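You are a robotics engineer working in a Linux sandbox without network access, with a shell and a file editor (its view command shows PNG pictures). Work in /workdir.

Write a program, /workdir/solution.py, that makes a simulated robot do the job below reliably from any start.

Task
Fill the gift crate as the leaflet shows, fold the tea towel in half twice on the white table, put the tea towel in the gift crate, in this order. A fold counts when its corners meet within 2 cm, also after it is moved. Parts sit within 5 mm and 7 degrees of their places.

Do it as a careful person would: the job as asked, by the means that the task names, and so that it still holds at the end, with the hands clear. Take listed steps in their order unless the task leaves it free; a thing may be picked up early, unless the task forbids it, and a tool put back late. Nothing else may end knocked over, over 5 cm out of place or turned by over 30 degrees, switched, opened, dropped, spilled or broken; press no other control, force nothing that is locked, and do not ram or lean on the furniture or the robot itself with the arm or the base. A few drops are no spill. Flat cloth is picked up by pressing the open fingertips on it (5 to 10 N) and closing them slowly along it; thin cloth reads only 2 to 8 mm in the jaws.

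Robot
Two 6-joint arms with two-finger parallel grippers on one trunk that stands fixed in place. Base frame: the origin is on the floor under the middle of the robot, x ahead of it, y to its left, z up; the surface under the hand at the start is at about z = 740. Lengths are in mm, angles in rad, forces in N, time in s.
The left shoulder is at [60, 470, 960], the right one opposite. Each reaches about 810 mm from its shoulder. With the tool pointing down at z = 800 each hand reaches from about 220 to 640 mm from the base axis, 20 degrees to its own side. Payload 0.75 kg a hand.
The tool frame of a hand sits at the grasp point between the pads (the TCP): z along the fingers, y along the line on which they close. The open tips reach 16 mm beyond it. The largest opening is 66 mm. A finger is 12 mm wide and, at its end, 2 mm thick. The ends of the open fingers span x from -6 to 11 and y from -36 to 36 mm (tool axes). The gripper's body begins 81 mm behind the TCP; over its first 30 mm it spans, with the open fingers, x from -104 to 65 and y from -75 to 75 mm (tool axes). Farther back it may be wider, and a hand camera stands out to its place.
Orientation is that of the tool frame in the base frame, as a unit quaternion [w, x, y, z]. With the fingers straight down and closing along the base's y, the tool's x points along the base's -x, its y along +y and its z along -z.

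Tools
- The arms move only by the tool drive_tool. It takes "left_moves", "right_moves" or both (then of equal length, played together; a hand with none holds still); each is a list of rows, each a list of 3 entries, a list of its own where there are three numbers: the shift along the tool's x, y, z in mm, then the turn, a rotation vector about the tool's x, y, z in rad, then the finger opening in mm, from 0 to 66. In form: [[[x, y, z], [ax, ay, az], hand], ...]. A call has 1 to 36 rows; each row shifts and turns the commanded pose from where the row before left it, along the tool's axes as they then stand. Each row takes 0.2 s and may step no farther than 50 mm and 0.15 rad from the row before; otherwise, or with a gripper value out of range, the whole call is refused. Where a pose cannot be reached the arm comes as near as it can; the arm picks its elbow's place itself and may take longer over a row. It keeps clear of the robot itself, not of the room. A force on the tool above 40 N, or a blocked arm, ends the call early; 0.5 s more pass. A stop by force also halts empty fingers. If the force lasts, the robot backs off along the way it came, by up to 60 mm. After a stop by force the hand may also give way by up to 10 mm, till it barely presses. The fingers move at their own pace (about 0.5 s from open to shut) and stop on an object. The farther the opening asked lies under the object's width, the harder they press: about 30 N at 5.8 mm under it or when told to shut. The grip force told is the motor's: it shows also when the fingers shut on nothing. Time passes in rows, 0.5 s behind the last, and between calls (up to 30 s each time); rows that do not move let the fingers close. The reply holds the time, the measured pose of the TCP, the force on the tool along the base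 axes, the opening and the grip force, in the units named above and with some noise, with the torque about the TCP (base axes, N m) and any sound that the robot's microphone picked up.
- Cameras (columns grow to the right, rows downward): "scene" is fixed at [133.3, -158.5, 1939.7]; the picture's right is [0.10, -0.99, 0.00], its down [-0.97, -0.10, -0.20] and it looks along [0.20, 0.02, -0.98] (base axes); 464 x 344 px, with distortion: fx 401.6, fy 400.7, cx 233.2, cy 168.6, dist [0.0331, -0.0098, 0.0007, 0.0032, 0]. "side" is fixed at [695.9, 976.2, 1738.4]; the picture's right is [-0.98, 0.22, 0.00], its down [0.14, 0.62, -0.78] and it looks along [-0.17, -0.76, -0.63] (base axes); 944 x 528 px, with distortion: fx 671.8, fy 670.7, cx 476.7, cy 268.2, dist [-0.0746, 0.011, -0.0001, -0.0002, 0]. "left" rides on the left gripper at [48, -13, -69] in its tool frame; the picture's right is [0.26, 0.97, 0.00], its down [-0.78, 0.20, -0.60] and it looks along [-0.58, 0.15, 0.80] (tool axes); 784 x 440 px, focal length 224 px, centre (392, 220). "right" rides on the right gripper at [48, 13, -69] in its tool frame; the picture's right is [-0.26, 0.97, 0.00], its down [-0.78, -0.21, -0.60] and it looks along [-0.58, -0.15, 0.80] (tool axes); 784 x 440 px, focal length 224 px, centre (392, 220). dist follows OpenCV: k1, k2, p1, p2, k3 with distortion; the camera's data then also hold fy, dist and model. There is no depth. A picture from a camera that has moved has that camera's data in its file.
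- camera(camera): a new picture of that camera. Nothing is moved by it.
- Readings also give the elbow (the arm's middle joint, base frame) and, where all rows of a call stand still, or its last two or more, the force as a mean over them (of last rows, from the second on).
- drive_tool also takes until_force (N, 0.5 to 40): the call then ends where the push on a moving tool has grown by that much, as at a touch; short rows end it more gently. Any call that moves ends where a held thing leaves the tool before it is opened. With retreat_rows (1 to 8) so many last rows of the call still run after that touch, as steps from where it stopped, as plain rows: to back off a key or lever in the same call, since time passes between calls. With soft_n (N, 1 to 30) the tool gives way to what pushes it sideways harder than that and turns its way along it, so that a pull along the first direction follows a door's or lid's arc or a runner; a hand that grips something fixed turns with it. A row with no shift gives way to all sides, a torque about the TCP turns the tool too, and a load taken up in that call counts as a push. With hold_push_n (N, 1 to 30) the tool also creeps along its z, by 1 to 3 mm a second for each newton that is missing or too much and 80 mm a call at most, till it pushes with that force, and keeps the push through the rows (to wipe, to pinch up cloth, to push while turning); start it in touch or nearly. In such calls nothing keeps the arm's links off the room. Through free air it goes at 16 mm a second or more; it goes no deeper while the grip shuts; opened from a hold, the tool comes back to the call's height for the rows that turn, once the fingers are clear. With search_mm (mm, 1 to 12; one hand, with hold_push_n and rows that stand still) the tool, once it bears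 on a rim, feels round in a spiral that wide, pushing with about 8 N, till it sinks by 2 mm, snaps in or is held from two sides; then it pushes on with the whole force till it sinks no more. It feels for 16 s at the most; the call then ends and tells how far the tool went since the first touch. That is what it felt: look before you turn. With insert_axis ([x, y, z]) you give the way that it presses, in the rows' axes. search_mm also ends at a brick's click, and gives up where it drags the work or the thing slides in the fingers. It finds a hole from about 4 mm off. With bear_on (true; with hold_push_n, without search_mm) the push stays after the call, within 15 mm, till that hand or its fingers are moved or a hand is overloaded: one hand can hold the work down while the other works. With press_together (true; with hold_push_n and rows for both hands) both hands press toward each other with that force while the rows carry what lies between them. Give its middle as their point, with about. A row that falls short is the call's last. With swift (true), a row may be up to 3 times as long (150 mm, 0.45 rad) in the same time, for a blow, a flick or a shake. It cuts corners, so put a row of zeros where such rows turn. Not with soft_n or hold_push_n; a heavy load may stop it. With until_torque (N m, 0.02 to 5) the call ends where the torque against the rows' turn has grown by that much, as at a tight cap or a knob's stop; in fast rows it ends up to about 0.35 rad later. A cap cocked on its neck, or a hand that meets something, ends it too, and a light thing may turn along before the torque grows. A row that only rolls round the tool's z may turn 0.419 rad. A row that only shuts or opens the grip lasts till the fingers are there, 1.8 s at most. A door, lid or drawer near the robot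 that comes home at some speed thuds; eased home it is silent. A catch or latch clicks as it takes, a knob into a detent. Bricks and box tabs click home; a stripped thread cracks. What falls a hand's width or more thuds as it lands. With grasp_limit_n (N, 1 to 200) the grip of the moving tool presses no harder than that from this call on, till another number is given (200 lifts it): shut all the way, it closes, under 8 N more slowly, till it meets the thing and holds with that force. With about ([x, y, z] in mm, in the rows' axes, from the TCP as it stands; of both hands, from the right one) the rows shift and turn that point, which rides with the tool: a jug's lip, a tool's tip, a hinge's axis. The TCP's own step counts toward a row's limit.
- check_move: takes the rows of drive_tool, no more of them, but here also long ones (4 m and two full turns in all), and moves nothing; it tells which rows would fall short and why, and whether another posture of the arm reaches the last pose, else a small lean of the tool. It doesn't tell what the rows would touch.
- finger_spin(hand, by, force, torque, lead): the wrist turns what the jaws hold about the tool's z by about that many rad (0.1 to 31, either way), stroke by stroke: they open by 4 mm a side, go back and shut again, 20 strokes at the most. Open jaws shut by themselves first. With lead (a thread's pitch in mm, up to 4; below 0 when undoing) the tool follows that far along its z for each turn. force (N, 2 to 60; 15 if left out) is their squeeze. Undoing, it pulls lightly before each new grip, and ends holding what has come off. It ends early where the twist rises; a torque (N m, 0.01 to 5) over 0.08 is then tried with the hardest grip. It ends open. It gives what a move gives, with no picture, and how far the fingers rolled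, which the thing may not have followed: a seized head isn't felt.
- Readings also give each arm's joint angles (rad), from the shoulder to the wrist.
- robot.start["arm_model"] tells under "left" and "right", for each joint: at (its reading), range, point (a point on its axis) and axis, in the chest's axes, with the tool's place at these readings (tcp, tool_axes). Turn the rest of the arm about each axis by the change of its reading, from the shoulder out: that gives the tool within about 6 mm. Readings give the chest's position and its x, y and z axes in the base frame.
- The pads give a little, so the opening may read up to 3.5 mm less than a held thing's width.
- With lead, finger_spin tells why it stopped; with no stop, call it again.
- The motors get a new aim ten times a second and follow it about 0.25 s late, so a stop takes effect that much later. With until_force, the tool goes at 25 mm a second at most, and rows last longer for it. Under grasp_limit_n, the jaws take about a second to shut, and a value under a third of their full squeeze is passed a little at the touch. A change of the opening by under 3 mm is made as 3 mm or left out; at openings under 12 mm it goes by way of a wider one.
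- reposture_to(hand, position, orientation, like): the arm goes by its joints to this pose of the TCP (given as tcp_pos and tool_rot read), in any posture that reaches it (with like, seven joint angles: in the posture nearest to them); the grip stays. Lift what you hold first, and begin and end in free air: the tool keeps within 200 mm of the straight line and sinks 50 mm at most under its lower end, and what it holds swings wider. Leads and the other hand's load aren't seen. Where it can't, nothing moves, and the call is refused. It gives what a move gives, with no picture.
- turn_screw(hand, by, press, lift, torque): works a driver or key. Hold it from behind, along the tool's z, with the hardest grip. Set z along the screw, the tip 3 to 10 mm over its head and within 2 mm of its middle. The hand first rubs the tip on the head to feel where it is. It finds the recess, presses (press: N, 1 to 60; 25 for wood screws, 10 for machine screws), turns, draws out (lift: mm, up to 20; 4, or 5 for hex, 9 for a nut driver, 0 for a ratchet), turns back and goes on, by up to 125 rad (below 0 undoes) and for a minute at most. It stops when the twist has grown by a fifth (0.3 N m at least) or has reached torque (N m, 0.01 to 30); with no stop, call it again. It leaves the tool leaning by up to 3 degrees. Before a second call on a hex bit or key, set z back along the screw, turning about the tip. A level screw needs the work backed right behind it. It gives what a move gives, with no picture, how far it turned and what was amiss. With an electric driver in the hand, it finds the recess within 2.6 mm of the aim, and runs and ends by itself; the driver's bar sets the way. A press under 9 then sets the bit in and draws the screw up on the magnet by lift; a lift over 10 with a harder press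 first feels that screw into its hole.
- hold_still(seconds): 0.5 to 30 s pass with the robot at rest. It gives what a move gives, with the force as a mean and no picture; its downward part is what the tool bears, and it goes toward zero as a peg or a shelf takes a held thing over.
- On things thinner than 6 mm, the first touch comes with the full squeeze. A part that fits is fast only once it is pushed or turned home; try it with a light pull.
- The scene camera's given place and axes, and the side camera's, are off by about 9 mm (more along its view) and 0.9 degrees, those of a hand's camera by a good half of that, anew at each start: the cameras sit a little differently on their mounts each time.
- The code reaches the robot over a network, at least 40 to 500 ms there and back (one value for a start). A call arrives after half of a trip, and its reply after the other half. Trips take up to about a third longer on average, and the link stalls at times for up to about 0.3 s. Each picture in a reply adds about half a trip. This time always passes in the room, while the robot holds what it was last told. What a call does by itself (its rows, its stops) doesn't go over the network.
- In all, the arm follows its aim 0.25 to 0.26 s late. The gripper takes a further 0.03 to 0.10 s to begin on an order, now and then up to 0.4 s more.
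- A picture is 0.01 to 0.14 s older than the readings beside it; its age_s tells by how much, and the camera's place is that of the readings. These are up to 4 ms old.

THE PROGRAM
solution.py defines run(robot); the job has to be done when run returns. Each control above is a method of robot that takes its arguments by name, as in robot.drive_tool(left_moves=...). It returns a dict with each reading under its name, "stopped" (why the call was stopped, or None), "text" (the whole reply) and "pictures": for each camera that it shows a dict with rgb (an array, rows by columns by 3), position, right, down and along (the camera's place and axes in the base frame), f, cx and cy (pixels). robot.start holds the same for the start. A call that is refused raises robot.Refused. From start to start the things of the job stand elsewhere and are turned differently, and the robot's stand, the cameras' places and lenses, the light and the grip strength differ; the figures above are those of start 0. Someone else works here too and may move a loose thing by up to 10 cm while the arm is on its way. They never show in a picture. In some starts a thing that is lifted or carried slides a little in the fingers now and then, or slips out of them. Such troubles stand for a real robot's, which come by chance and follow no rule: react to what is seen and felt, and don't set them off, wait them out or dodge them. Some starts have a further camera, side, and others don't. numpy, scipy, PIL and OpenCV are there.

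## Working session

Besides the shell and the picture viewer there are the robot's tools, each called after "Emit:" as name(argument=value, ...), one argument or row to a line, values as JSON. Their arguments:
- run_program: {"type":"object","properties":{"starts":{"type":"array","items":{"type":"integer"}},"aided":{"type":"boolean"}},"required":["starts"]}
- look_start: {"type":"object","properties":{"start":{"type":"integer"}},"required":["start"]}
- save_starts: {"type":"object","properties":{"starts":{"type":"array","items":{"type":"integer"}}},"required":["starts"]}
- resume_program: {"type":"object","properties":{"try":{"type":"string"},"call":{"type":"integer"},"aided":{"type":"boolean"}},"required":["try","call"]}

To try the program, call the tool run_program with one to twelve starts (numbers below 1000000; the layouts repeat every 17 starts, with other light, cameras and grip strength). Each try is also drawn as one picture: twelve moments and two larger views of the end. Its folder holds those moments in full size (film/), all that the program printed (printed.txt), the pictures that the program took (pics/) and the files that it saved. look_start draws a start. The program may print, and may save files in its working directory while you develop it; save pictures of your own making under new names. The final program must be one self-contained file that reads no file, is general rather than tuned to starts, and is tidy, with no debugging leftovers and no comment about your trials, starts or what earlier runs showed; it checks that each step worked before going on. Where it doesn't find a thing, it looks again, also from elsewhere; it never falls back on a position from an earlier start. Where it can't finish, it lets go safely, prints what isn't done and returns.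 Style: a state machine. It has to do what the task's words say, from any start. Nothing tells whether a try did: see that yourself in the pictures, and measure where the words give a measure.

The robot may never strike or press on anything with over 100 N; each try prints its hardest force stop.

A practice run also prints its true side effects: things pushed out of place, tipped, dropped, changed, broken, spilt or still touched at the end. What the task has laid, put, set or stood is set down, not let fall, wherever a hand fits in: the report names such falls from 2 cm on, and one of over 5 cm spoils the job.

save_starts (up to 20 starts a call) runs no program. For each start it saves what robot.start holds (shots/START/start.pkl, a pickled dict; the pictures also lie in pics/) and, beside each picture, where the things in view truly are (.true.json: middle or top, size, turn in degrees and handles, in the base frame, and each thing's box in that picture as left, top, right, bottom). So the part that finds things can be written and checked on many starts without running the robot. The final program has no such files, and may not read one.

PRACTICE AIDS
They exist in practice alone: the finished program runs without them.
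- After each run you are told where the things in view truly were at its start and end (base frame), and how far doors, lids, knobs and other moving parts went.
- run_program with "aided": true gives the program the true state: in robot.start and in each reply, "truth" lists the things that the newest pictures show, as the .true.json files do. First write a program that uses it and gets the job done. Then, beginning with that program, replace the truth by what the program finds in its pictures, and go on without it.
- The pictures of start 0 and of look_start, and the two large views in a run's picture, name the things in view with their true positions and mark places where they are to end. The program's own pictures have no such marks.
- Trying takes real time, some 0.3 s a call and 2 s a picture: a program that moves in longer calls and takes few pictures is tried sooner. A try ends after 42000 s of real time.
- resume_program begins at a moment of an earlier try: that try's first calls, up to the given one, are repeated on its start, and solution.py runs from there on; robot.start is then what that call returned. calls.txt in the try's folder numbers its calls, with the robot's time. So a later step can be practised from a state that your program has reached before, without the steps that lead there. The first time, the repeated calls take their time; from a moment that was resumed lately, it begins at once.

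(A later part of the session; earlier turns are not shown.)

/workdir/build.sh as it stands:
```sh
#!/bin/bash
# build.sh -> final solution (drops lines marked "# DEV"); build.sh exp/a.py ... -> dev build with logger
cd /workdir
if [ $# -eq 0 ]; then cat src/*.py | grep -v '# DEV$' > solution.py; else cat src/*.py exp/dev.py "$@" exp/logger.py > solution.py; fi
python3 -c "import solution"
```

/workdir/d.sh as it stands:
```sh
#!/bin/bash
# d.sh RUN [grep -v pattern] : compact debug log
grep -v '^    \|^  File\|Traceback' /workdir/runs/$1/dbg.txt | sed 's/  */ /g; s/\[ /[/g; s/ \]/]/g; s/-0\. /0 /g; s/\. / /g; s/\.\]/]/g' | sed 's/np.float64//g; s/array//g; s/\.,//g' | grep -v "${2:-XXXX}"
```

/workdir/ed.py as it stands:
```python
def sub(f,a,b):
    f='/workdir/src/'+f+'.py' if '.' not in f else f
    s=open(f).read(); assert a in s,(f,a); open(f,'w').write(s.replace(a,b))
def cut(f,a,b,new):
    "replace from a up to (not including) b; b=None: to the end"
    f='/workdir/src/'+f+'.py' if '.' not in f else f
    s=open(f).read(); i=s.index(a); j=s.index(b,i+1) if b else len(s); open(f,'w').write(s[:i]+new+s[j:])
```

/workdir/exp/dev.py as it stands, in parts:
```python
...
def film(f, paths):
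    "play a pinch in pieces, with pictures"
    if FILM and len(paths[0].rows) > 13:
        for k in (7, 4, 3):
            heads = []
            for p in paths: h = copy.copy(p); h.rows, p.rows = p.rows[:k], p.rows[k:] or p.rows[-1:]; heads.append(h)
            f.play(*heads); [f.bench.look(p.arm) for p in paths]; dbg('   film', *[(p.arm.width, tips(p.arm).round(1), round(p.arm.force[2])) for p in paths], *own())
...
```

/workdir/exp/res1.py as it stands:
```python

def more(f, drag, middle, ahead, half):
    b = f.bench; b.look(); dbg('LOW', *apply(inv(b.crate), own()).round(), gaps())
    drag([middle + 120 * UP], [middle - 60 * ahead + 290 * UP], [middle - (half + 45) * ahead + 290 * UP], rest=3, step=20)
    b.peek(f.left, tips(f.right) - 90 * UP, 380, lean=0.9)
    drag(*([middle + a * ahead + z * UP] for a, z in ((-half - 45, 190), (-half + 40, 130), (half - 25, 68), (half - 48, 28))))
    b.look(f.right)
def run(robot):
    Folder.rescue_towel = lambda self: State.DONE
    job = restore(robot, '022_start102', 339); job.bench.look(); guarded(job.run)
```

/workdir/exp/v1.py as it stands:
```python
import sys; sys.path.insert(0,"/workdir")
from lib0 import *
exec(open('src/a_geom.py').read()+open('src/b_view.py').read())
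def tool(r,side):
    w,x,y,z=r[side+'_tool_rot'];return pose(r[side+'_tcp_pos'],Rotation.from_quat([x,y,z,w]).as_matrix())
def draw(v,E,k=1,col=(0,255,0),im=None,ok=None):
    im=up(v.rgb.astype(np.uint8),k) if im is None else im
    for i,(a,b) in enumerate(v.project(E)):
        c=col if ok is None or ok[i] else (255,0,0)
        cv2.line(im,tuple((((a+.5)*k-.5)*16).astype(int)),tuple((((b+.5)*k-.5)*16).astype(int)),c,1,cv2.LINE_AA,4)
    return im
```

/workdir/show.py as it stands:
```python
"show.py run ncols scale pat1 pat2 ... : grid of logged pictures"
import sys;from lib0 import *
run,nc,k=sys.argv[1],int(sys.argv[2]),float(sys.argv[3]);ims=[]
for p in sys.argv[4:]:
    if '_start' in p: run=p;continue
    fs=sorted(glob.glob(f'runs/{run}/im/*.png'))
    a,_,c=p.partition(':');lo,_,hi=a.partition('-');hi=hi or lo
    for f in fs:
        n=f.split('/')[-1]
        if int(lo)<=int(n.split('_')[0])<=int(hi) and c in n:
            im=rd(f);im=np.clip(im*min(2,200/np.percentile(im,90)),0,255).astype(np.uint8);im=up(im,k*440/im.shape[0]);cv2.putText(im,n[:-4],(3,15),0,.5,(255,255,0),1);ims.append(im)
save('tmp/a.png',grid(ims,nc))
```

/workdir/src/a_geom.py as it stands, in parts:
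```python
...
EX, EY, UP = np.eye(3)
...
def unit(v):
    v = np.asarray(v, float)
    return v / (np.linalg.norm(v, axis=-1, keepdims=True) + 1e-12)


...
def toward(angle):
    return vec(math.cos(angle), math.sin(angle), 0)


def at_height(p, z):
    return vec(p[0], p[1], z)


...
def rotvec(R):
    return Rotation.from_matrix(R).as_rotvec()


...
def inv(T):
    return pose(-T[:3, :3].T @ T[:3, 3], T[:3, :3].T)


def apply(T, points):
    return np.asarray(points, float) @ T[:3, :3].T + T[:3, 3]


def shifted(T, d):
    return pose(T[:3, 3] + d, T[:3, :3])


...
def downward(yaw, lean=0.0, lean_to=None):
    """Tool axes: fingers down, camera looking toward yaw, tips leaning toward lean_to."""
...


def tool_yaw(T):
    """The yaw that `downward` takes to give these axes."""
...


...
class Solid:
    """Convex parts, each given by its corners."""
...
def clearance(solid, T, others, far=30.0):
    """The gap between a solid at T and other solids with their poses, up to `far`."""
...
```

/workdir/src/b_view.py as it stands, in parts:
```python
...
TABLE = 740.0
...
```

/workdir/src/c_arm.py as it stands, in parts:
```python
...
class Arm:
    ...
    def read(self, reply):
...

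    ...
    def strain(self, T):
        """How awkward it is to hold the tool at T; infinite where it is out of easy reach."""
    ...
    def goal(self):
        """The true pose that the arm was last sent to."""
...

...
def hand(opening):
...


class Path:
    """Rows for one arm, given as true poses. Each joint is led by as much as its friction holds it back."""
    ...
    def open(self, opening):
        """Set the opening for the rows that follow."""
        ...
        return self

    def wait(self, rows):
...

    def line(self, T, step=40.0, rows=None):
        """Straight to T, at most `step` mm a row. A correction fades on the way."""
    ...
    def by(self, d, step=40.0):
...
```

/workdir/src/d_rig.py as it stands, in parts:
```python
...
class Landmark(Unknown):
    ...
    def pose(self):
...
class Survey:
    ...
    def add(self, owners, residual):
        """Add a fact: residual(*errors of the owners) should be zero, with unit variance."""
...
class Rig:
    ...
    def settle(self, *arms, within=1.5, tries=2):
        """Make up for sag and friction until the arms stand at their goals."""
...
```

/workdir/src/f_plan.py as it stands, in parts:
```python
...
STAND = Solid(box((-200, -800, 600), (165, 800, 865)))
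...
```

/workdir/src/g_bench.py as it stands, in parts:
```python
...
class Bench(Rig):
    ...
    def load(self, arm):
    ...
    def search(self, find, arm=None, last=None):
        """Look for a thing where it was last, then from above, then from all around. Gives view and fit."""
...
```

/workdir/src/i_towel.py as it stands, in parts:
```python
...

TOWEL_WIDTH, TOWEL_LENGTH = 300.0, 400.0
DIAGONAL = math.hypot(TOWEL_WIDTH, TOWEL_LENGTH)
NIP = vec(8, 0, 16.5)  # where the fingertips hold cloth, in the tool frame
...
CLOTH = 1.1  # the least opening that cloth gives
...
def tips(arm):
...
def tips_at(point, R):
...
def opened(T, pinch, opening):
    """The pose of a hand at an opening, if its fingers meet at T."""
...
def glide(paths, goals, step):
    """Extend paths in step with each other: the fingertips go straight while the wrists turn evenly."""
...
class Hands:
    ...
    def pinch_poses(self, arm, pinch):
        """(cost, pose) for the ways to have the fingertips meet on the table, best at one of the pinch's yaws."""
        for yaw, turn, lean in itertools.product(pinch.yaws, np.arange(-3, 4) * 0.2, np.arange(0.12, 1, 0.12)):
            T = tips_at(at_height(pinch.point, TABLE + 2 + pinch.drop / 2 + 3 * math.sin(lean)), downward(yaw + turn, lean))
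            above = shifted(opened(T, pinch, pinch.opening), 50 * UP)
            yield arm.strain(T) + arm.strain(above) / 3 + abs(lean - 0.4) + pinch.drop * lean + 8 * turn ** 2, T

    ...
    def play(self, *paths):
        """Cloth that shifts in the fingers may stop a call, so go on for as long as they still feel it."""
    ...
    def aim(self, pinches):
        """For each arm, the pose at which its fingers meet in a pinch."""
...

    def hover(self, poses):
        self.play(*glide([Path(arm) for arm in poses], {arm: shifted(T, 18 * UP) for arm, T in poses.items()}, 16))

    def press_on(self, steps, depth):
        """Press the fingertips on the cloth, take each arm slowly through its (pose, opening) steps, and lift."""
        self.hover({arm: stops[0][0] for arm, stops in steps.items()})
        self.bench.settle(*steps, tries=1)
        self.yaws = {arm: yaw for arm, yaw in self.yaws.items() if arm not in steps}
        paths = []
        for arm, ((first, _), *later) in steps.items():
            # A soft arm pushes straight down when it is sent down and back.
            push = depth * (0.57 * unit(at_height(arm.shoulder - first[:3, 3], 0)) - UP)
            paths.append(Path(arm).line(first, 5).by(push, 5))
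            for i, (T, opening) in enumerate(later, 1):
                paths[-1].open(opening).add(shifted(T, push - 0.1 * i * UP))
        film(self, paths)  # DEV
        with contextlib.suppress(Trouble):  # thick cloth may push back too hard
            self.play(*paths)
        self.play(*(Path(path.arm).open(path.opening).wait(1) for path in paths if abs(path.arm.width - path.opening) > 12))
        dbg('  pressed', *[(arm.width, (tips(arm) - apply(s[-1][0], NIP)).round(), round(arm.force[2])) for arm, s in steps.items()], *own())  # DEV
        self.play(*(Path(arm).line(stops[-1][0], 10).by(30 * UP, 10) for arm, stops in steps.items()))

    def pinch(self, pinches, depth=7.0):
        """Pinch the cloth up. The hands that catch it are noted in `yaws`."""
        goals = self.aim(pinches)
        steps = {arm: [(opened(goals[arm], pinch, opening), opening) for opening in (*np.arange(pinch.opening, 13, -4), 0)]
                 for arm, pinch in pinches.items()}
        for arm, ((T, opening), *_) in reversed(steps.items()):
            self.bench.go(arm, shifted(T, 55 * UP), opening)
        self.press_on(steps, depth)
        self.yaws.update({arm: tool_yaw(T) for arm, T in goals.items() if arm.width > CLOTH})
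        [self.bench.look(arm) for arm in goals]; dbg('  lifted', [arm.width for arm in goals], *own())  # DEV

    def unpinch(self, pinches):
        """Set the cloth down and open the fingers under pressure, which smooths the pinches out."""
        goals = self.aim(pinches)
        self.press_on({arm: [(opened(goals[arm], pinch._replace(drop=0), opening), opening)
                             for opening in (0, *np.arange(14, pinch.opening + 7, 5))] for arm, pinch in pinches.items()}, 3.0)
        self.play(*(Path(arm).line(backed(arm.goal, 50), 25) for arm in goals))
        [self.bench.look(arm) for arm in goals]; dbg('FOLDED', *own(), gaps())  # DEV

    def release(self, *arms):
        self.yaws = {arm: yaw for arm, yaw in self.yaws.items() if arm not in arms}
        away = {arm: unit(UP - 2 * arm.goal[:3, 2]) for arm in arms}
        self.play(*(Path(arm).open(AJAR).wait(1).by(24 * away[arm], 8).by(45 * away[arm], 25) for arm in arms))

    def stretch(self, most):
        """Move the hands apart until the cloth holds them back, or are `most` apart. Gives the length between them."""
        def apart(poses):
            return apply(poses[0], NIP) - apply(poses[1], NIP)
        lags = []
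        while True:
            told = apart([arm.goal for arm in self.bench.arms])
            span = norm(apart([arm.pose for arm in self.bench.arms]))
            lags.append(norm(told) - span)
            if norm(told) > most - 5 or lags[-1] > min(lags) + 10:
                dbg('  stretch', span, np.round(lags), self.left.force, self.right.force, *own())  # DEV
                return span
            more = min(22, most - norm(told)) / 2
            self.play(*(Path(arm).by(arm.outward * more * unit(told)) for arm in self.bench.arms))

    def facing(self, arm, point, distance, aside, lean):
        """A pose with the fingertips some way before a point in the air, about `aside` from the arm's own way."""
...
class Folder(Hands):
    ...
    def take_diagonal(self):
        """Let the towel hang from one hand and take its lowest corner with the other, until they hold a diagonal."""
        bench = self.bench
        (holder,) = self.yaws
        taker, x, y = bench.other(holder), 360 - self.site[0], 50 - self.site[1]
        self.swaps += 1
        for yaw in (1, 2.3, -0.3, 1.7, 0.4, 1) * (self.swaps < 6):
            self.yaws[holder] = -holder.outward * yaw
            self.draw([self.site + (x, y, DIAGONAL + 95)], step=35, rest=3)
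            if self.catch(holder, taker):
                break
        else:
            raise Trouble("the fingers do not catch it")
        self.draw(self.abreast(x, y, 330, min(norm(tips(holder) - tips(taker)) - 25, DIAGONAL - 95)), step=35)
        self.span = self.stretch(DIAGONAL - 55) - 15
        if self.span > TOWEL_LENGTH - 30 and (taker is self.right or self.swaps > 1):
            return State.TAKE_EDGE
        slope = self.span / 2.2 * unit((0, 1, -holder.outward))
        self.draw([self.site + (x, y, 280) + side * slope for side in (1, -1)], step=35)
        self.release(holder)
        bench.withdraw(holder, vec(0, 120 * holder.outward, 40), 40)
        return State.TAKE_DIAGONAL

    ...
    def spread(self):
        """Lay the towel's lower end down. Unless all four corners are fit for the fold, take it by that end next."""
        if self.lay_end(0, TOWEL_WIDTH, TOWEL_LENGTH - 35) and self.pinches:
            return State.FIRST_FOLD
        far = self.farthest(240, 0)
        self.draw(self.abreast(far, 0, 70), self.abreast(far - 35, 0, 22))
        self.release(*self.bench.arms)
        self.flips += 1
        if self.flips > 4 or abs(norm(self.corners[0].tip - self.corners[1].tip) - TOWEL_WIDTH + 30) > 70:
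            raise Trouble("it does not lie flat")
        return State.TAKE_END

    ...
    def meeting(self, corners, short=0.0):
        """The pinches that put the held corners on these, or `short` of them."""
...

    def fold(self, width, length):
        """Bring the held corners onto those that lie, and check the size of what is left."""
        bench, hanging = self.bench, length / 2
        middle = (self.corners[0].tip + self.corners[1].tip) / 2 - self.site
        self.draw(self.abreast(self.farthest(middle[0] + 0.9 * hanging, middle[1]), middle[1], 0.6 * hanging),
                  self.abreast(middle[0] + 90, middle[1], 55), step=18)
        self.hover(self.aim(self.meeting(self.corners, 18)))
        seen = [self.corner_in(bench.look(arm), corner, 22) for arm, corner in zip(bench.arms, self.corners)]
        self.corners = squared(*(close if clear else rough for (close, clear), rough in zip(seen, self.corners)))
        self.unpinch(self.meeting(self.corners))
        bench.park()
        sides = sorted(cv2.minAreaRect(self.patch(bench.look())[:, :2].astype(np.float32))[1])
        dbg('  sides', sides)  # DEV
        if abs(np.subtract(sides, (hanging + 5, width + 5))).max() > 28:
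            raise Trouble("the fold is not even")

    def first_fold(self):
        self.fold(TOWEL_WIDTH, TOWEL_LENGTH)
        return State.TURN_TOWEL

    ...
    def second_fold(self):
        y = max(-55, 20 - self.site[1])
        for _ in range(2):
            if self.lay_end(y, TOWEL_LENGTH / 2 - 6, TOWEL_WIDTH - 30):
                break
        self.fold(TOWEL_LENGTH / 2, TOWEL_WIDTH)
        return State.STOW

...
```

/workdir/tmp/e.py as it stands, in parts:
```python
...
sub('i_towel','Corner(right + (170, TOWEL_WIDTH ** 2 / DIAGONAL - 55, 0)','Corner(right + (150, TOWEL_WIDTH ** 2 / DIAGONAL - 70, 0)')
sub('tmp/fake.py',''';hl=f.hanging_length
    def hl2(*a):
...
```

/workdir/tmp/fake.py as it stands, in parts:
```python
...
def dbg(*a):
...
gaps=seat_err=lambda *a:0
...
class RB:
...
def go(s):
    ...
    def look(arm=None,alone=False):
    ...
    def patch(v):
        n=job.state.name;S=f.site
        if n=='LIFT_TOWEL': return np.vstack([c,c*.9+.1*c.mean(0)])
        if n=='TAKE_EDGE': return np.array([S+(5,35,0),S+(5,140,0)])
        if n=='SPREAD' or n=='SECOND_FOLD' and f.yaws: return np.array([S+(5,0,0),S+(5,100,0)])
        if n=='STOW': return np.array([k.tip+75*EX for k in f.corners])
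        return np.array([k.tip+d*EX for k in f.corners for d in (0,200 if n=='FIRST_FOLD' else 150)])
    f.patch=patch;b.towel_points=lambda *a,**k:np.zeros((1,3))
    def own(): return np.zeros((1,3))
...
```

```bash
cd /workdir && cp src/i_towel.py tmp/i_towel_027.py && python3 - <<'E'
from ed import *
T='i_towel'
sub(T,"300.0, 400.0","300.0, 420.0")
sub(T,"DIAGONAL + 95)], step=35, rest=3)","DIAGONAL + 80)], step=35, rest=3)")
sub(T,"TOWEL_LENGTH - 35) and","TOWEL_LENGTH - 45) and")
sub(T,"""np.arange(0.12, 1, 0.12)):
            T = tips_at(at_height(pinch.point, TABLE + 2 + pinch.drop / 2 + 3 * math.sin(lean)), downward(yaw + turn, lean))""",
"""np.arange(-0.36, 1, 0.12)):
            T = tips_at(at_height(pinch.point, TABLE + 2 + pinch.drop / 2 + max(3 * lean, -9 * lean)), downward(yaw + turn, lean))""")
sub(T,"abs(lean - 0.4) + pinch.drop * lean + 8","abs(lean - 0.4) + (pinch.drop + 3 * (lean < 0.1)) * abs(lean - 0.12) + 8")
cut(T,"    def press_on(","    def release(",'''    def pinch(self, pinches, depth=7.0):
        """Press the fingertips on the cloth, close them slowly and lift. The hands that catch it are noted in `yaws`."""
        goals = self.aim(pinches)
        firsts = {arm: opened(goals[arm], pinch, pinch.opening) for arm, pinch in pinches.items()}
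        for arm, T in reversed(firsts.items()):
            self.bench.go(arm, shifted(T, 55 * UP), pinches[arm].opening)
        self.hover(firsts)
        self.bench.settle(*goals, tries=1)
        paths = []
        for arm, pinch in pinches.items():
            # A soft arm pushes straight down when it is sent down and back.
            push = depth * (0.57 * unit(at_height(arm.shoulder - pinch.point, 0)) - UP)
            paths.append(Path(arm).line(firsts[arm], 5).by(push, 5))
            for i, opening in enumerate((*np.arange(pinch.opening - 4, 13, -4), 0), 1):
                paths[-1].open(opening).add(shifted(opened(goals[arm], pinch, opening), push - 0.1 * i * UP))
        film(self, paths)  # DEV
        with contextlib.suppress(Trouble):  # thick cloth may push back too hard
            self.play(*paths)
        self.play(*(Path(arm).open(0).wait(1) for arm in goals if arm.width > 12))
        dbg('  pressed', *[(arm.width, (tips(arm) - apply(T, NIP)).round(), round(arm.force[2])) for arm, T in goals.items()], *own())  # DEV
        self.play(*(Path(arm).line(T, 10).by(30 * UP, 10) for arm, T in goals.items()))
        self.yaws.update({arm: tool_yaw(T) for arm, T in goals.items() if arm.width > CLOTH})
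        [self.bench.look(arm) for arm in goals]; dbg('  lifted', [arm.width for arm in goals], *own())  # DEV

    def unpinch(self, pinches, layers):
        """Let go just above so many layers, and sweep what is left of the pinches out to the edge."""
        goals = {arm: shifted(T, (3 * layers - pinches[arm].drop / 2) * UP) for arm, T in self.aim(pinches).items()}
        self.hover(goals, 8)
        self.bench.settle(*goals, tries=1)
        self.yaws, paths = {}, []
        for arm, pinch in pinches.items():
            paths.append(Path(arm).line(goals[arm], 5))
            for opening in np.linspace(0, pinch.opening, 4)[1:]:
                paths[-1].open(opening).add(opened(goals[arm], pinch._replace(drop=0), opening))
        self.play(*paths)
        [self.bench.look(arm) for arm in goals]; dbg('  opened', *[(tips(arm) - apply(arm.goal, NIP)).round(1) for arm in goals], *own(), gaps())  # DEV
        sweeps = {arm: pinch.away * np.clip(arm.goal[0, 3] - STAND.high[0] - 85, 0, 30) for arm, pinch in pinches.items()}
        self.play(*(Path(arm).by(sweep, 8).by(20 * UP, 10).by(-50 * arm.goal[:3, 2], 25) for arm, sweep in sweeps.items()))
        [self.bench.look(arm) for arm in goals]; dbg('FOLDED', *own(), gaps())  # DEV

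''')
sub(T,"""    def hover(self, poses):
        self.play(*glide([Path(arm) for arm in poses], {arm: shifted(T, 18 * UP)""","""    def hover(self, poses, height=18.0):
        self.play(*glide([Path(arm) for arm in poses], {arm: shifted(T, height * UP)""")
sub(T,"def fold(self, width, length):","def fold(self, width, length, layers):")
sub(T,"self.hover(self.aim(self.meeting(self.corners, 18)))","self.hover(self.aim(self.meeting(self.corners, 18)), 16 + 3 * layers)")
sub(T,"self.unpinch(self.meeting(self.corners))","self.unpinch(self.meeting(self.corners), layers)")
sub(T,"self.fold(TOWEL_WIDTH, TOWEL_LENGTH)","self.fold(TOWEL_WIDTH, TOWEL_LENGTH, 2)")
sub(T,"self.fold(TOWEL_LENGTH / 2, TOWEL_WIDTH)","self.fold(TOWEL_LENGTH / 2, TOWEL_WIDTH, 4)")
sub('tmp/fake.py',"200 if n==","210 if n==")
E
(python3 tmp/fake.py -t 0 1 3 6 > tmp/f1.txt &  python3 tmp/fake.py -t 5 7 11 15 > tmp/f2.txt; wait); cat tmp/f1.txt tmp/f2.txt | cut -c1-200 | head -60; ./build.sh exp/res1.py
```

```text
   site [260. 100. 740.] 0.0 0.0
   block to [622. 268. 740.]
   block to [405. 265. 740.]
The crate is filled, and the folded towel lies in it.
0 DONE sim 257 cpu 13
   site [310. 100. 740.] 45.79301256742124 51.0
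The crate is filled, and the folded towel lies in it.
1 DONE sim 217 cpu 15
   site [310. 100. 740.] 126.0 96.0
The crate is filled, and the folded towel lies in it.
3 DONE sim 218 cpu 13
   site [310. 100. 740.] 144.0 66.0
The crate is filled, and the folded towel lies in it.
6 DONE sim 220 cpu 14
   site [260. 170. 740.] 60.0 0.0
   block to [646. 364. 740.]
    [('turn_towel', 500), ('take_corners', 453), ('pinch', 164)]
   TROUBLE TURN_TOWEL the hands cannot get there
    [('turn_towel', 500), ('take_corners', 453), ('pinch', 164)]
   TROUBLE TURN_TOWEL the hands cannot get there
Stopped, because in step TURN_TOWEL the hands cannot get there. Not done: the towel is not folded and in the crate.
5 TURN_TOWEL sim 305 cpu 19
   site [310. 140. 740.] 66.0 0.0
   block to [718. 328. 740.]
   HIT STOW -9 None
   block to [461. 216. 740.]
The crate is filled, and the folded towel lies in it.
7 DONE sim 258 cpu 16
   site [310. 130. 740.] 42.0 51.0
   HIT STOW -6 None
The crate is filled, and the folded towel lies in it.
11 DONE sim 218 cpu 14
   site [260. 180. 740.] 61.846584384264915 0.0
   block to [730. 364. 740.]
    [('turn_towel', 500), ('take_corners', 453), ('pinch', 164)]
   TROUBLE TURN_TOWEL the hands cannot get there
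    [('turn_towel', 500), ('take_corners', 453), ('pinch', 164)]
   TROUBLE TURN_TOWEL the hands cannot get there
Stopped, because in step TURN_TOWEL the hands cannot get there. Not done: the towel is not folded and in the crate.
15 TURN_TOWEL sim 309 cpu 19
```

Emit:
resume_program(
  try="022_start102",
  call=339,
  aided=true,
)

```text
start 102: the program ran to its end; ended at 656 s after 25 calls; force stops 0; side effects: none; picture: runs/028_start102/film.png
truly, at the start (base frame, mm): gift crate middle [435.0, -477.0, 760.0], turned 89.0 degrees; crate divider middle [405.0, 265.0, 767.0], turned -156.0 degrees; rhubarb sauce jar middle [480.0, -222.0, 768.0], turned 139.0 degrees; chia jam jar middle [489.0, -75.0, 768.0], turned 174.0 degrees; maple syrup jar middle [676.0, -356.0, 768.0], turned -68.0 degrees; chutney jar middle [568.0, -186.0, 768.0], turned 53.0 degrees; jam spoon middle [516.0, 164.0, 804.0], turned -68.0 degrees; syrup dipper middle [537.0, 112.0, 800.0], turned -68.0 degrees; tea towel middle [377.0, 31.0, 761.0], its own corners [[489.0, 39.0, 741.0], [388.0, 41.0, 741.0], [265.0, -34.0, 741.0], [336.0, 56.0, 791.0]], 18% lying open; white table top [530.0, -100.0, 740.0], turned 90.0 degrees; gift crate top [465.0, -477.0, 746.0], turned -91.0 degrees; slotted block middle [405.0, 265.0, 749.0], turned -66.0 degrees
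truly, at the end (base frame, mm): gift crate middle [434.0, -483.0, 760.0], turned 90.0 degrees; crate divider middle [366.0, -484.0, 767.0], turned 90.0 degrees; rhubarb sauce jar middle [334.0, -550.0, 774.0], turned 112.0 degrees; chia jam jar middle [333.0, -496.0, 774.0], turned -5.0 degrees; maple syrup jar middle [335.0, -441.0, 774.0], turned 143.0 degrees; chutney jar middle [335.0, -385.0, 774.0], turned -21.0 degrees; jam spoon middle [347.0, -590.0, 798.0], turned 90.0 degrees; syrup dipper middle [318.0, -590.0, 795.0], turned -138.0 degrees; tea towel middle [351.0, 41.0, 742.0], its own corners [[253.0, -104.0, 741.0], [247.0, 189.0, 744.0], [270.0, 184.0, 744.0], [260.0, -110.0, 744.0]], 51% lying open; white table top [530.0, -100.0, 740.0], turned 90.0 degrees; gift crate top [464.0, -483.0, 746.0], turned -90.0 degrees; spoon holder middle [527.0, 139.0, 760.0], turned -69.0 degrees; gift crate leaflet middle [739.0, -25.0, 873.0], turned -90.0 degrees; slotted block middle [405.0, 265.0, 749.0], turned -65.0 degrees
truly, parts that move: light switch rocker turns from -7 (shut) to 7 (open) degrees: 7 at the start, 7 to 7 on the way, 7 at the end
began 05:09:44
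The crate is filled, and the folded towel lies in it.
ended 05:11:44 real 120 cpu 3 sim 654.6
```

```bash
cd /workdir; ./d.sh 028_start102; python3 show.py 028_start102 3 0.8 4-20
```

```text
[1 624s] == FIRST_FOLD
[2 628s] drew [2.0, 1.4] [357 157 800] [356 -64 804] | [252 -100 741] [272 192 746] [345 175 780] [344 -79 784]
[2 628s] aim ('left', ([331 164 742]), -93, 7) ('right', ([311 -82 743]), 87, 14)
[4 630s] corner left True [272 190] -46 0 true [0 2 5]
[5 630s] corner right True [255 -102] 43 4 true [-3 2 1]
[5 630s] aim ('left', ([313 163 742]), -93, 7) ('right', ([292 -83 743]), 87, 14)
[6 632s] off [3 -2.9 4.6 -0.5 -0.2 -0.1] [2.9 4.8 6.4 0.9 -0.5 0.3]
[10 635s] opened [2.3 -0.4 -1] [1.3 -0.2 -1] [251 -100 741] [269 192 744] [298 185 743] [261 -104 743] [10, 29, 292, 291, 288, 296]
[13 638s] FOLDED [253 -104 741] [247 189 744] [270 184 744] [260 -110 744] [9, 23, 293, 294, 288, 299]
[15 642s] sides [211.4329376220703, 305.5673522949219]
[15 642s] == TURN_TOWEL
[17 645s] corner right True [256 -110] 45 6 true [4 0 4]
[19 647s] corner right True [464 -102] 137 3 true [-204 -8 4]
[19 647s] aim ('left', ([283 -79 744]), -9, 21) ('right', ([435 -73 744]), 2, 7)
[20 650s] route left [540, 523, 297, 244, 11]
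[21 654s] STOP left hand out of reach, approached as far as the arm can: row 16 (row 16: the arm would meet the other arm; short by 24.0 mm and 0.0 rad)
[22 655s] TROUBLE TURN_TOWEL it is out of reach
[25 655s] == RESCUE_TOWEL
```

View /workdir/tmp/a.png

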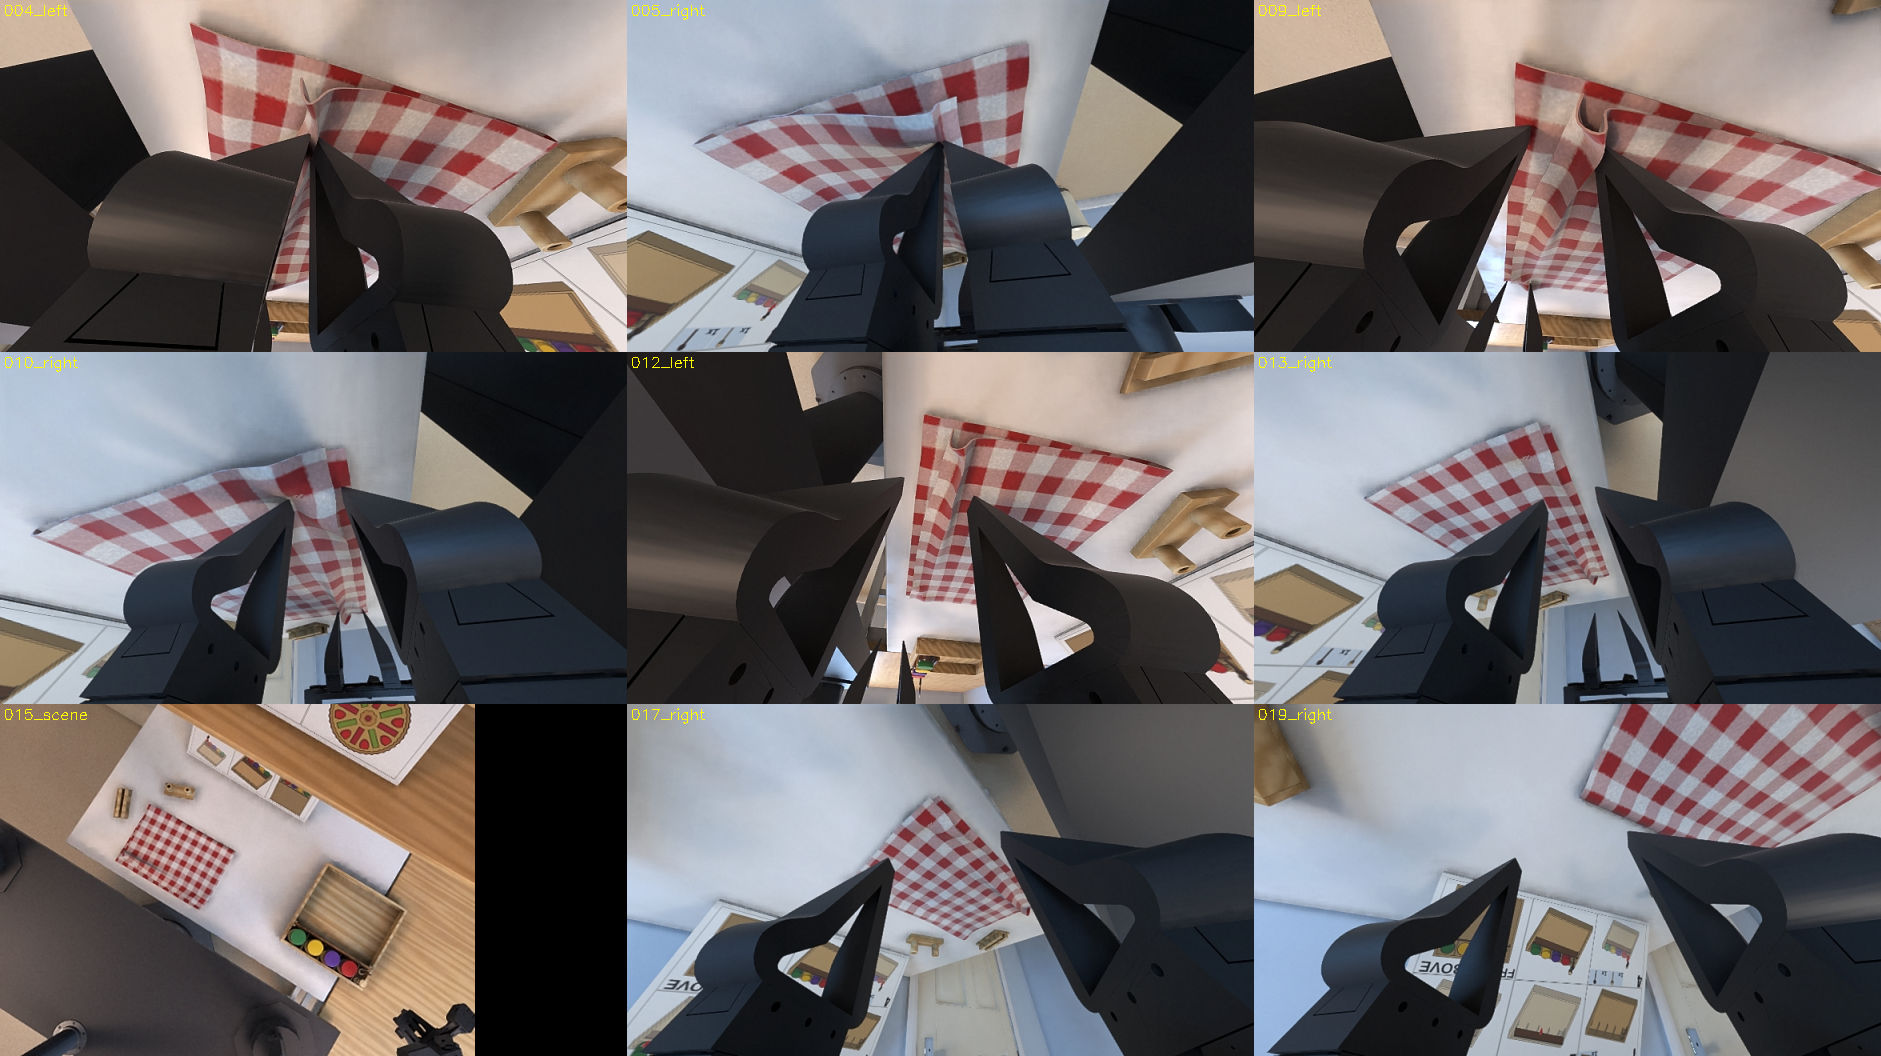

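```bash
cd /workdir; grep -h -o "out of reach.*" runs/0*/dbg.txt | sed 's/row [0-9]*//g' | cut -c1-140 | sort | uniq -c | sort -rn | head -20; sed -n 55,182p src/f_plan.py; grep -n "def go" -A32 src/g_bench.py
```

```text
      5 out of reach
      1 out of reach, approached as far as the arm can:  (: the arm would meet the robot's body; short by 4.0 mm and 0.0 rad)
      1 out of reach, approached as far as the arm can:  (: the arm would meet the robot's body; short by 17.0 mm and 0.035 rad)
      1 out of reach, approached as far as the arm can:  (: the arm would meet the robot's body; short by 15.0 mm and 0.017 rad)
      1 out of reach, approached as far as the arm can:  (: the arm would meet the robot's body; short by 11.0 mm and 0.017 rad)
      1 out of reach, approached as far as the arm can:  (: the arm would meet the other arm; short by 24.0 mm and 0.0 rad)
      1 out of reach, approached as far as the arm can:  (: joint 5 at its end (1 is at the shoulder); short by 3.0 mm and 0.017 rad)
      1 out of reach, approached as far as the arm can:  (: joint 5 at its end (1 is at the shoulder); short by 19.0 mm and 0.0 rad)


# --------------------------------------------------------------------------
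# Choosing grips and ways that keep clear of everything
# --------------------------------------------------------------------------

# The table, the robot's own stand, the wall and its shelf.
ROOM = Solid(box((100, -1100, 600), (900, 600, TABLE)), box((-200, -800, 600), (160, 800, 852)),
             box((815, -1100, 600), (950, 1100, 1500)), box((470, -1100, 1380), (950, 1100, 1500)))
STAND = Solid(box((-200, -800, 600), (165, 800, 865)))
MEETINGS = [vec(400, 0, 880), vec(360, -50, 880), vec(360, 50, 880)]


def backed(T, distance):
    return shifted(T, -distance * T[:3, 2])


def cheapest(options):
    """The option whose first entry, its cost, is least."""
    return min(options, key=lambda option: option[0], default=(math.inf, None))


def access(arm, part, T, grip, opening, obstacles):
    """The cost of the easiest way to reach a part at T with a grip, and the part's pose turned to suit it."""
    options = []
    for turned in (T @ turn for turn in part.turns):
        tool = turned @ grip.tool
        cost = arm.strain(tool)
        if cost < math.inf:
            cost += (arm.strain(shifted(tool, (part.entry + 20) * UP)) + arm.strain(backed(tool, 50))) / 3
            options.append((cost + grip.cost, turned))
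    best = (math.inf, None)
    for cost, turned in sorted(options, key=lambda option: option[0]):
        if cost >= best[0]:
            break
        tool = turned @ grip.tool
        room = min(clearance(hand(width), backed(tool, distance), obstacles, 12)
                   for width, distance in ((opening, 0), (opening, 25), (OPEN, 65)))
        if room > 1:
            best = cheapest([best, (cost + 4 * ramp(room, 12, 1) ** 2, turned)])
    return best


def accesses(arm, part, T, obstacles, placing):
    """(cost, grip, turned pose) for each grip with which the part can be picked at T, or placed there."""
    found = [(*access(arm, part, T, grip, grip.ajar if placing else grip.wide, obstacles), grip)
             for grip in part.grips if grip.final or not placing]
    return sorted(((cost, grip, turned) for cost, turned, grip in found if cost < math.inf), key=lambda o: o[0])


def meeting(part, giver, held, taker, grip):
    """The cost of passing the part from the grip `held` to `grip`, its pose for that, and the taker's turn."""
    best = (math.inf, None, None)
    places = [(giver.strain(T @ held.tool) + giver.strain(backed(T @ held.tool, 50)) / 3, T)
              for T in (pose(point) @ turn for point in MEETINGS for turn in ROUND)]
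    places = [place for place in places if place[0] < 3]
    for turn in part.turns[::2 if part.turns is ROUND else 1]:
        tool = turn @ grip.tool
        room = min(clearance(hand(grip.wide), backed(tool, coming), [(hand(held.wide), backed(held.tool, leaving))])
                   for coming, leaving in ((50, 0), (0, 0), (0, 25), (0, 50)))
        if room > 12:
            crowding = 3 * ramp(room, 30, 12) ** 2
            best = cheapest([best] + [(crowding + cost + taker.strain(T @ tool) + taker.strain(backed(T @ tool, 60)) / 3,
                                       T, turn) for cost, T in places if crowding + cost < best[0]])
    return best


def handover(part, giver, picks, taker, placings):
    """The cheapest (cost, pick, placing, meeting pose, turn) that joins a pick with a placing."""
    best = (math.inf, None)
    pairs = sorted(itertools.product(picks, placings), key=lambda pair: pair[0][0] + pair[1][0])
    for pick, placing in pairs:
        if pick[0] + placing[0] + 1.5 >= best[0]:
            break
        if norm(apply(pick[1].tool, TIP) - apply(placing[1].tool, TIP)) > 25:
            cost, T, turn = meeting(part, giver, pick[1], taker, placing[1])
            best = cheapest([best, (cost + pick[0] + placing[0], pick, placing, T, turn)])
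    return best


def route(arm, T, opening, load, obstacles):
    """A path to T, lifted as far as is needed to pass the obstacles. `load` is the part in the hand."""
    shape = hand(round(max(arm.width, opening)))

    def room(tool):
        carried = [(shape, tool)] + ([] if load is None else [(load.model, tool @ load.in_hand)])
        return np.array([min(clearance(*body, [obstacle], 22) for body in carried) for obstacle in obstacles])

    def raised(tool, z):
        inward = unit(at_height(arm.shoulder - tool[:3, 3], 0))
        lifted = [shifted(tool, (z - tool[2, 3]) * (UP + slope * inward)) for slope in (0, 0.4, 1)]
        return next((above for above in lifted if z > tool[2, 3] and arm.strain(above) < math.inf), tool)
    start = arm.goal
    enough, options = np.minimum(room(start), room(T)) - 2, []
    for lift in (0, 25, 50, 85, 130, 200):
        z = min(start[2, 3], T[2, 3]) + lift
        stops = [start, raised(start, z), raised(T, z), T]
        least = np.min([room(tool) for A, B in zip(stops, stops[1:]) for tool in arm.between(A, B, 30)], 0)
        lack = (np.maximum(enough - least, 0) * (1 + 9 * ramp(least, 12, 0))).sum()
        options.append((lack + lift / 12, stops))
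        if lack < 2:
            break
    dbg('  route', arm.side, [round(o[0]) for o in options]) if len(options) > 1 else 0  # DEV
    stops, path = cheapest(options)[1], Path(arm).open(opening)
    for A, B in zip(stops, stops[1:]):
        if A is not B:
            path.swing(B, 100 if load is None else 60)
    return path


def side_look(arm, tool, obstacles):
    """A pose from which the hand's camera sees what lies between the fingertips at `tool` from one side."""
    def cost(T):
        return arm.strain(T) + 20 * ramp(clearance(hand(OPEN), T, obstacles), 25, 5)
    poses = [backed(tool @ pose(TIP, rot(angle * EX)) @ pose(-TIP), 95) for angle in (-0.55, 0.55)]
    least, T = cheapest((cost(T), T) for T in poses)
    return T if least < 12 else None


def gaze(arm, point, distance, yaw=0.0, lean=0.25):
    """A pose from which the hand's camera sees a point past the fingers; yaw counts from the arm's own way."""
    options, way = [], heading(point - arm.shoulder)
    for more_lean, less_yaw in itertools.product((0, 0.15, -0.15, 0.3, 0.45, 0.6, 0.75), (1, 0.5, 0)):
        R = downward(way + yaw * less_yaw, lean + more_lean)
        T = pose(point - R @ (vec(48, 0, -69) + distance * unit((-0.2, 0, 1))), R)
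        options.append((arm.strain(T) + 3 * abs(more_lean) + 2 * (1 - less_yaw) + 9 * ramp(T[2, 3], 880, 840), T))
    cost, T = cheapest(options)
    return T if cost < 9 or distance > 700 else gaze(arm, point, distance + 60, yaw, lean)
96:    def go(self, arm, T, opening=None):
97-        self.move(self.way(arm, T, opening))
98-
99-    def aside(self, arm):
100-        """The way to a place where the arm covers nothing."""
101-        return self.way(arm, pose((280, 690 * arm.outward, 990), downward(0.3 * arm.outward)))
102-
103-    def park(self):
104-        self.move(*map(self.aside, self.arms))
105-
106-    def make_way(self, arm, T, reach):
107-        if norm(arm.pose[:3, 3] - T[:3, 3]) < reach:
108-            self.move(self.aside(arm))
109-
110-    def squeeze(self, arm, opening):
111-        self.move(Path(arm).open(opening).wait(1))
112-
113-    def withdraw(self, arm, d, step=12.0):
114-        """Go straight by d, as far as that is in reach."""
115-        ends = [shifted(arm.goal, share * d) for share in (1, 0.6, 0.3)]
116-        self.move(Path(arm).line(next((T for T in ends if arm.strain(T) < math.inf), ends[-1]), step))
117-
118-    def peek(self, arm, point, distance, yaw=0.0, lean=0.25):
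119-        self.go(arm, gaze(arm, point, distance, yaw, lean), OPEN)
120-        return self.look(arm)
121-
122-    def mark(self, model, view, fit):
123-        self.marks[model] = self.survey.landmark(fit.pose)
124-        self.sighted(view, self.marks[model], fit)
125-
126-    def recognise(self, view, model, shift=4.0, turn=0.015):
127-        """Look for a standing thing where it was, and learn from it. Tells whether it shows there."""
128-        pivot = None if view.arm is None else pose(view.arm.pose[:3, 3])
```

```bash
cd /workdir && cat > exp/cm.py <<'E'

def run(robot):
    L, R = Arm('left', robot.start), Arm('right', robot.start)
    rng = np.random.default_rng(0); out = []
    def rows(arm, poses):
        prev, o = arm.reading, []
        for T in poses:
            s = inv(prev) @ T; o.append([s[:3, 3].round(3).tolist(), rotvec(s[:3, :3]).round(5).tolist(), 66]); prev = T
        return o
    for a in (L, R):
        x, y, z, w = Rotation.from_matrix(downward(0)).as_quat()
        r = robot.reposture_to(hand=a.side, position=[380, 300 * a.outward, 950], orientation=[w, x, y, z]); a.reading = pose([380, 300 * a.outward, 950], downward(0))
    t0 = _time.time()
    while len(out) < 260 and _time.time() - t0 < 300:
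        if len(out) % 4 < 3:
            TR = pose((420 + rng.uniform(-40, 40), rng.uniform(-110, 0), 850), downward(rng.uniform(-1.8, 1.8), rng.uniform(-.3, .6)))
            RL = downward(rng.uniform(-1.8, .5), rng.uniform(0, .6)); d = toward(rng.uniform(1.3, 3.2)); dz = rng.choice([0, 0, 40, -40])
            PL = [pose(TR[:3, 3] + s * d + dz * UP + max(0, s - 200) * (EY - d), RL) for s in [380, *np.arange(280, 60, -8)]]
            PR = [TR] * len(PL)
            if R.strain(TR) > 9 or max(L.strain(T) for T in PL) > 19: continue
            kw = dict(left_moves=rows(L, PL), right_moves=rows(R, PR))
        else:
            RL = downward(rng.uniform(-1.8, .5), rng.uniform(0, .9), rng.uniform(-1.6, 0)); y = rng.uniform(-100, 380); z = rng.choice([760, 900, 1100])
            PL = [pose((x, y, z), RL) for x in np.arange(350, 100, -8)]; PR = None
            if L.strain(PL[0]) > 19: continue
            kw = dict(left_moves=rows(L, PL))
        try: r = robot.check_move(**kw)
        except Exception as e: dbg(e); continue
        out.append((PL, PR, r['text']))
        if len(out) < 5: dbg(r['text'][:600])
    _pk.dump(out, open('cm.pkl', 'wb'))
E
./build.sh exp/cm.py
```

```text
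(no output)
```

Emit:
run_program(
  starts=[0],
  aided=true,
)

```text
start 0: the program ran to its end; ended at 47 s after 262 calls; force stops 0; side effects: none; picture: runs/029_start0/film.png
truly, at the start (base frame, mm): gift crate middle [435.0, -477.0, 760.0], turned 89.0 degrees; crate divider middle [405.0, 265.0, 767.0], turned -156.0 degrees; rhubarb sauce jar middle [480.0, -222.0, 768.0], turned 139.0 degrees; chia jam jar middle [489.0, -75.0, 768.0], turned 174.0 degrees; maple syrup jar middle [676.0, -356.0, 768.0], turned -68.0 degrees; chutney jar middle [568.0, -186.0, 768.0], turned 53.0 degrees; jam spoon middle [516.0, 164.0, 804.0], turned -68.0 degrees; syrup dipper middle [537.0, 112.0, 800.0], turned -68.0 degrees; tea towel middle [377.0, 31.0, 761.0], its own corners [[489.0, 39.0, 741.0], [388.0, 41.0, 741.0], [265.0, -34.0, 741.0], [336.0, 56.0, 791.0]], 18% lying open; white table top [530.0, -100.0, 740.0], turned 90.0 degrees; gift crate top [465.0, -477.0, 746.0], turned -91.0 degrees; spoon holder middle [527.0, 138.0, 760.0], turned -68.0 degrees; slotted block middle [405.0, 265.0, 749.0], turned -66.0 degrees; gift crate leaflet middle [739.0, -25.0, 873.0], turned -90.0 degrees
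truly, at the end (base frame, mm): gift crate middle [435.0, -477.0, 760.0], turned 89.0 degrees; crate divider middle [405.0, 265.0, 767.0], turned -156.0 degrees; rhubarb sauce jar middle [480.0, -222.0, 768.0], turned 139.0 degrees; chia jam jar middle [489.0, -75.0, 768.0], turned 174.0 degrees; maple syrup jar middle [676.0, -356.0, 768.0], turned -68.0 degrees; chutney jar middle [568.0, -186.0, 768.0], turned 53.0 degrees; jam spoon middle [516.0, 164.0, 804.0], turned -68.0 degrees; syrup dipper middle [537.0, 112.0, 800.0], turned -68.0 degrees; tea towel middle [377.0, 31.0, 761.0], its own corners [[489.0, 39.0, 741.0], [388.0, 41.0, 741.0], [265.0, -34.0, 741.0], [336.0, 56.0, 791.0]], 18% lying open; white table top [530.0, -100.0, 740.0], turned 90.0 degrees; gift crate top [465.0, -477.0, 746.0], turned -91.0 degrees; slotted block middle [405.0, 265.0, 749.0], turned -66.0 degrees; spoon holder middle [527.0, 138.0, 760.0], turned -68.0 degrees
began 05:20:26
ended 05:22:53 real 147 cpu 4 sim 3.5
```

```bash
cd /workdir && head -c 2500 runs/029_start0/dbg.txt
```

```text
[3 4s] every row is in reach
[4 4s] left hand would fall short: row 26, 27, 28, 29 (row 26: the arm would meet the other arm; short by 4.0 mm and 0.0 rad; another posture of the arm reaches the last pose)
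[5 4s] left hand would fall short: row 17, 18, 19, 20, 21, 22, 23, 24, 25, 26, 27, 28, 29 (row 17: the arm would meet the other arm; short by 10.0 mm and 0.0 rad; another posture of the arm reaches the last pose)
[6 4s] every row is in reach
```

```bash
cd /workdir && cat > tmp/cm.py <<'E'
exec(open('exp/v2.py').read())
D=pickle.load(open('runs/029_start0/cm.pkl','rb'));st=load(0)[0];L=Arm('left',st)
names=['f1','f2','f3','f4','rail','hous','cam','wrist'];H=hand(66);S=[Solid(p) for p in H.parts]
res=[];body=[]
for PL,PR,t in D:
    m=re.search(r"\(row (\d+): ([^;]*);",t)
    k=int(m[1])-1 if m else len(PL);why=m[2] if m else 'ok'
    if PR is not None:
        if 'other arm' not in why or k<2: continue
        T=PL[k];c=sorted((clearance(a,T,[(b,PR[0])],200),names[i],names[j]) for i,a in enumerate(S) for j,b in enumerate(S))
        res.append((round(c[0][0]),c[0][1]+'-'+c[0][2]))
    else: body.append((why[-10:],PL[min(k,len(PL)-1)][:3,3].round().astype(int).tolist(),round(clearance(H,PL[min(k,len(PL)-1)],[(STAND,pose())],200))))
print(len(res));print(sorted(res)[::-1][:50]);print(np.percentile([r[0] for r in res],[0,10,25,50,75,90]))
print(sorted([b for b in body if 'body' in b[0]],key=lambda b:b[1][2]*1000+b[1][1]))
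E
python3 tmp/cm.py | sed "s/\"bot's body\", //g"
```

```text
123
[(13, 'hous-wrist'), (2, 'hous-wrist'), (1, 'hous-wrist'), (-5, 'hous-wrist'), (-5, 'hous-wrist'), (-5, 'hous-wrist'), (-7, 'rail-wrist'), (-7, 'hous-wrist'), (-7, 'hous-wrist'), (-7, 'hous-wrist'), (-8, 'hous-wrist'), (-9, 'wrist-hous'), (-9, 'rail-rail'), (-9, 'hous-wrist'), (-9, 'hous-wrist'), (-9, 'hous-wrist'), (-9, 'hous-wrist'), (-10, 'hous-wrist'), (-10, 'hous-wrist'), (-10, 'hous-rail'), (-11, 'hous-wrist'), (-11, 'hous-wrist'), (-11, 'hous-wrist'), (-11, 'hous-wrist'), (-11, 'hous-wrist'), (-12, 'wrist-rail'), (-12, 'wrist-hous'), (-12, 'rail-f4'), (-12, 'hous-wrist'), (-12, 'hous-wrist'), (-12, 'hous-wrist'), (-12, 'hous-wrist'), (-12, 'hous-wrist'), (-12, 'hous-wrist'), (-12, 'hous-wrist'), (-13, 'rail-rail'), (-13, 'hous-wrist'), (-13, 'hous-wrist'), (-13, 'hous-rail'), (-13, 'hous-cam'), (-14, 'wrist-wrist'), (-14, 'rail-wrist'), (-14, 'rail-rail'), (-14, 'rail-f4'), (-14, 'rail-f3'), (-14, 'rail-cam'), (-14, 'hous-wrist'), (-14, 'hous-wrist'), (-14, 'hous-wrist'), (-14, 'hous-wrist')]
[-32. -25. -20. -15. -12.  -9.]
[([254, -77, 760], 0), ([286, -76, 760], -3), ([254, -75, 760], 0), ([238, -61, 760], -2), ([246, -30, 760], 1), ([254, -12, 760], 9), ([270, 7, 760], -13), ([246, 15, 760], 4), ([238, 58, 760], -4), ([246, 76, 760], 9), ([286, 114, 760], -2), ([262, 121, 760], -3), ([254, 148, 760], -11), ([270, 155, 760], 0), ([246, 156, 760], 3), ([262, 166, 760], 0), ([270, 179, 760], -10), ([238, 184, 760], -2), ([230, 194, 760], -5), ([262, 272, 760], -3), ([278, 276, 760], -7), ([262, 291, 760], -5), ([246, 343, 760], 4), ([206, 355, 900], 9)]
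```

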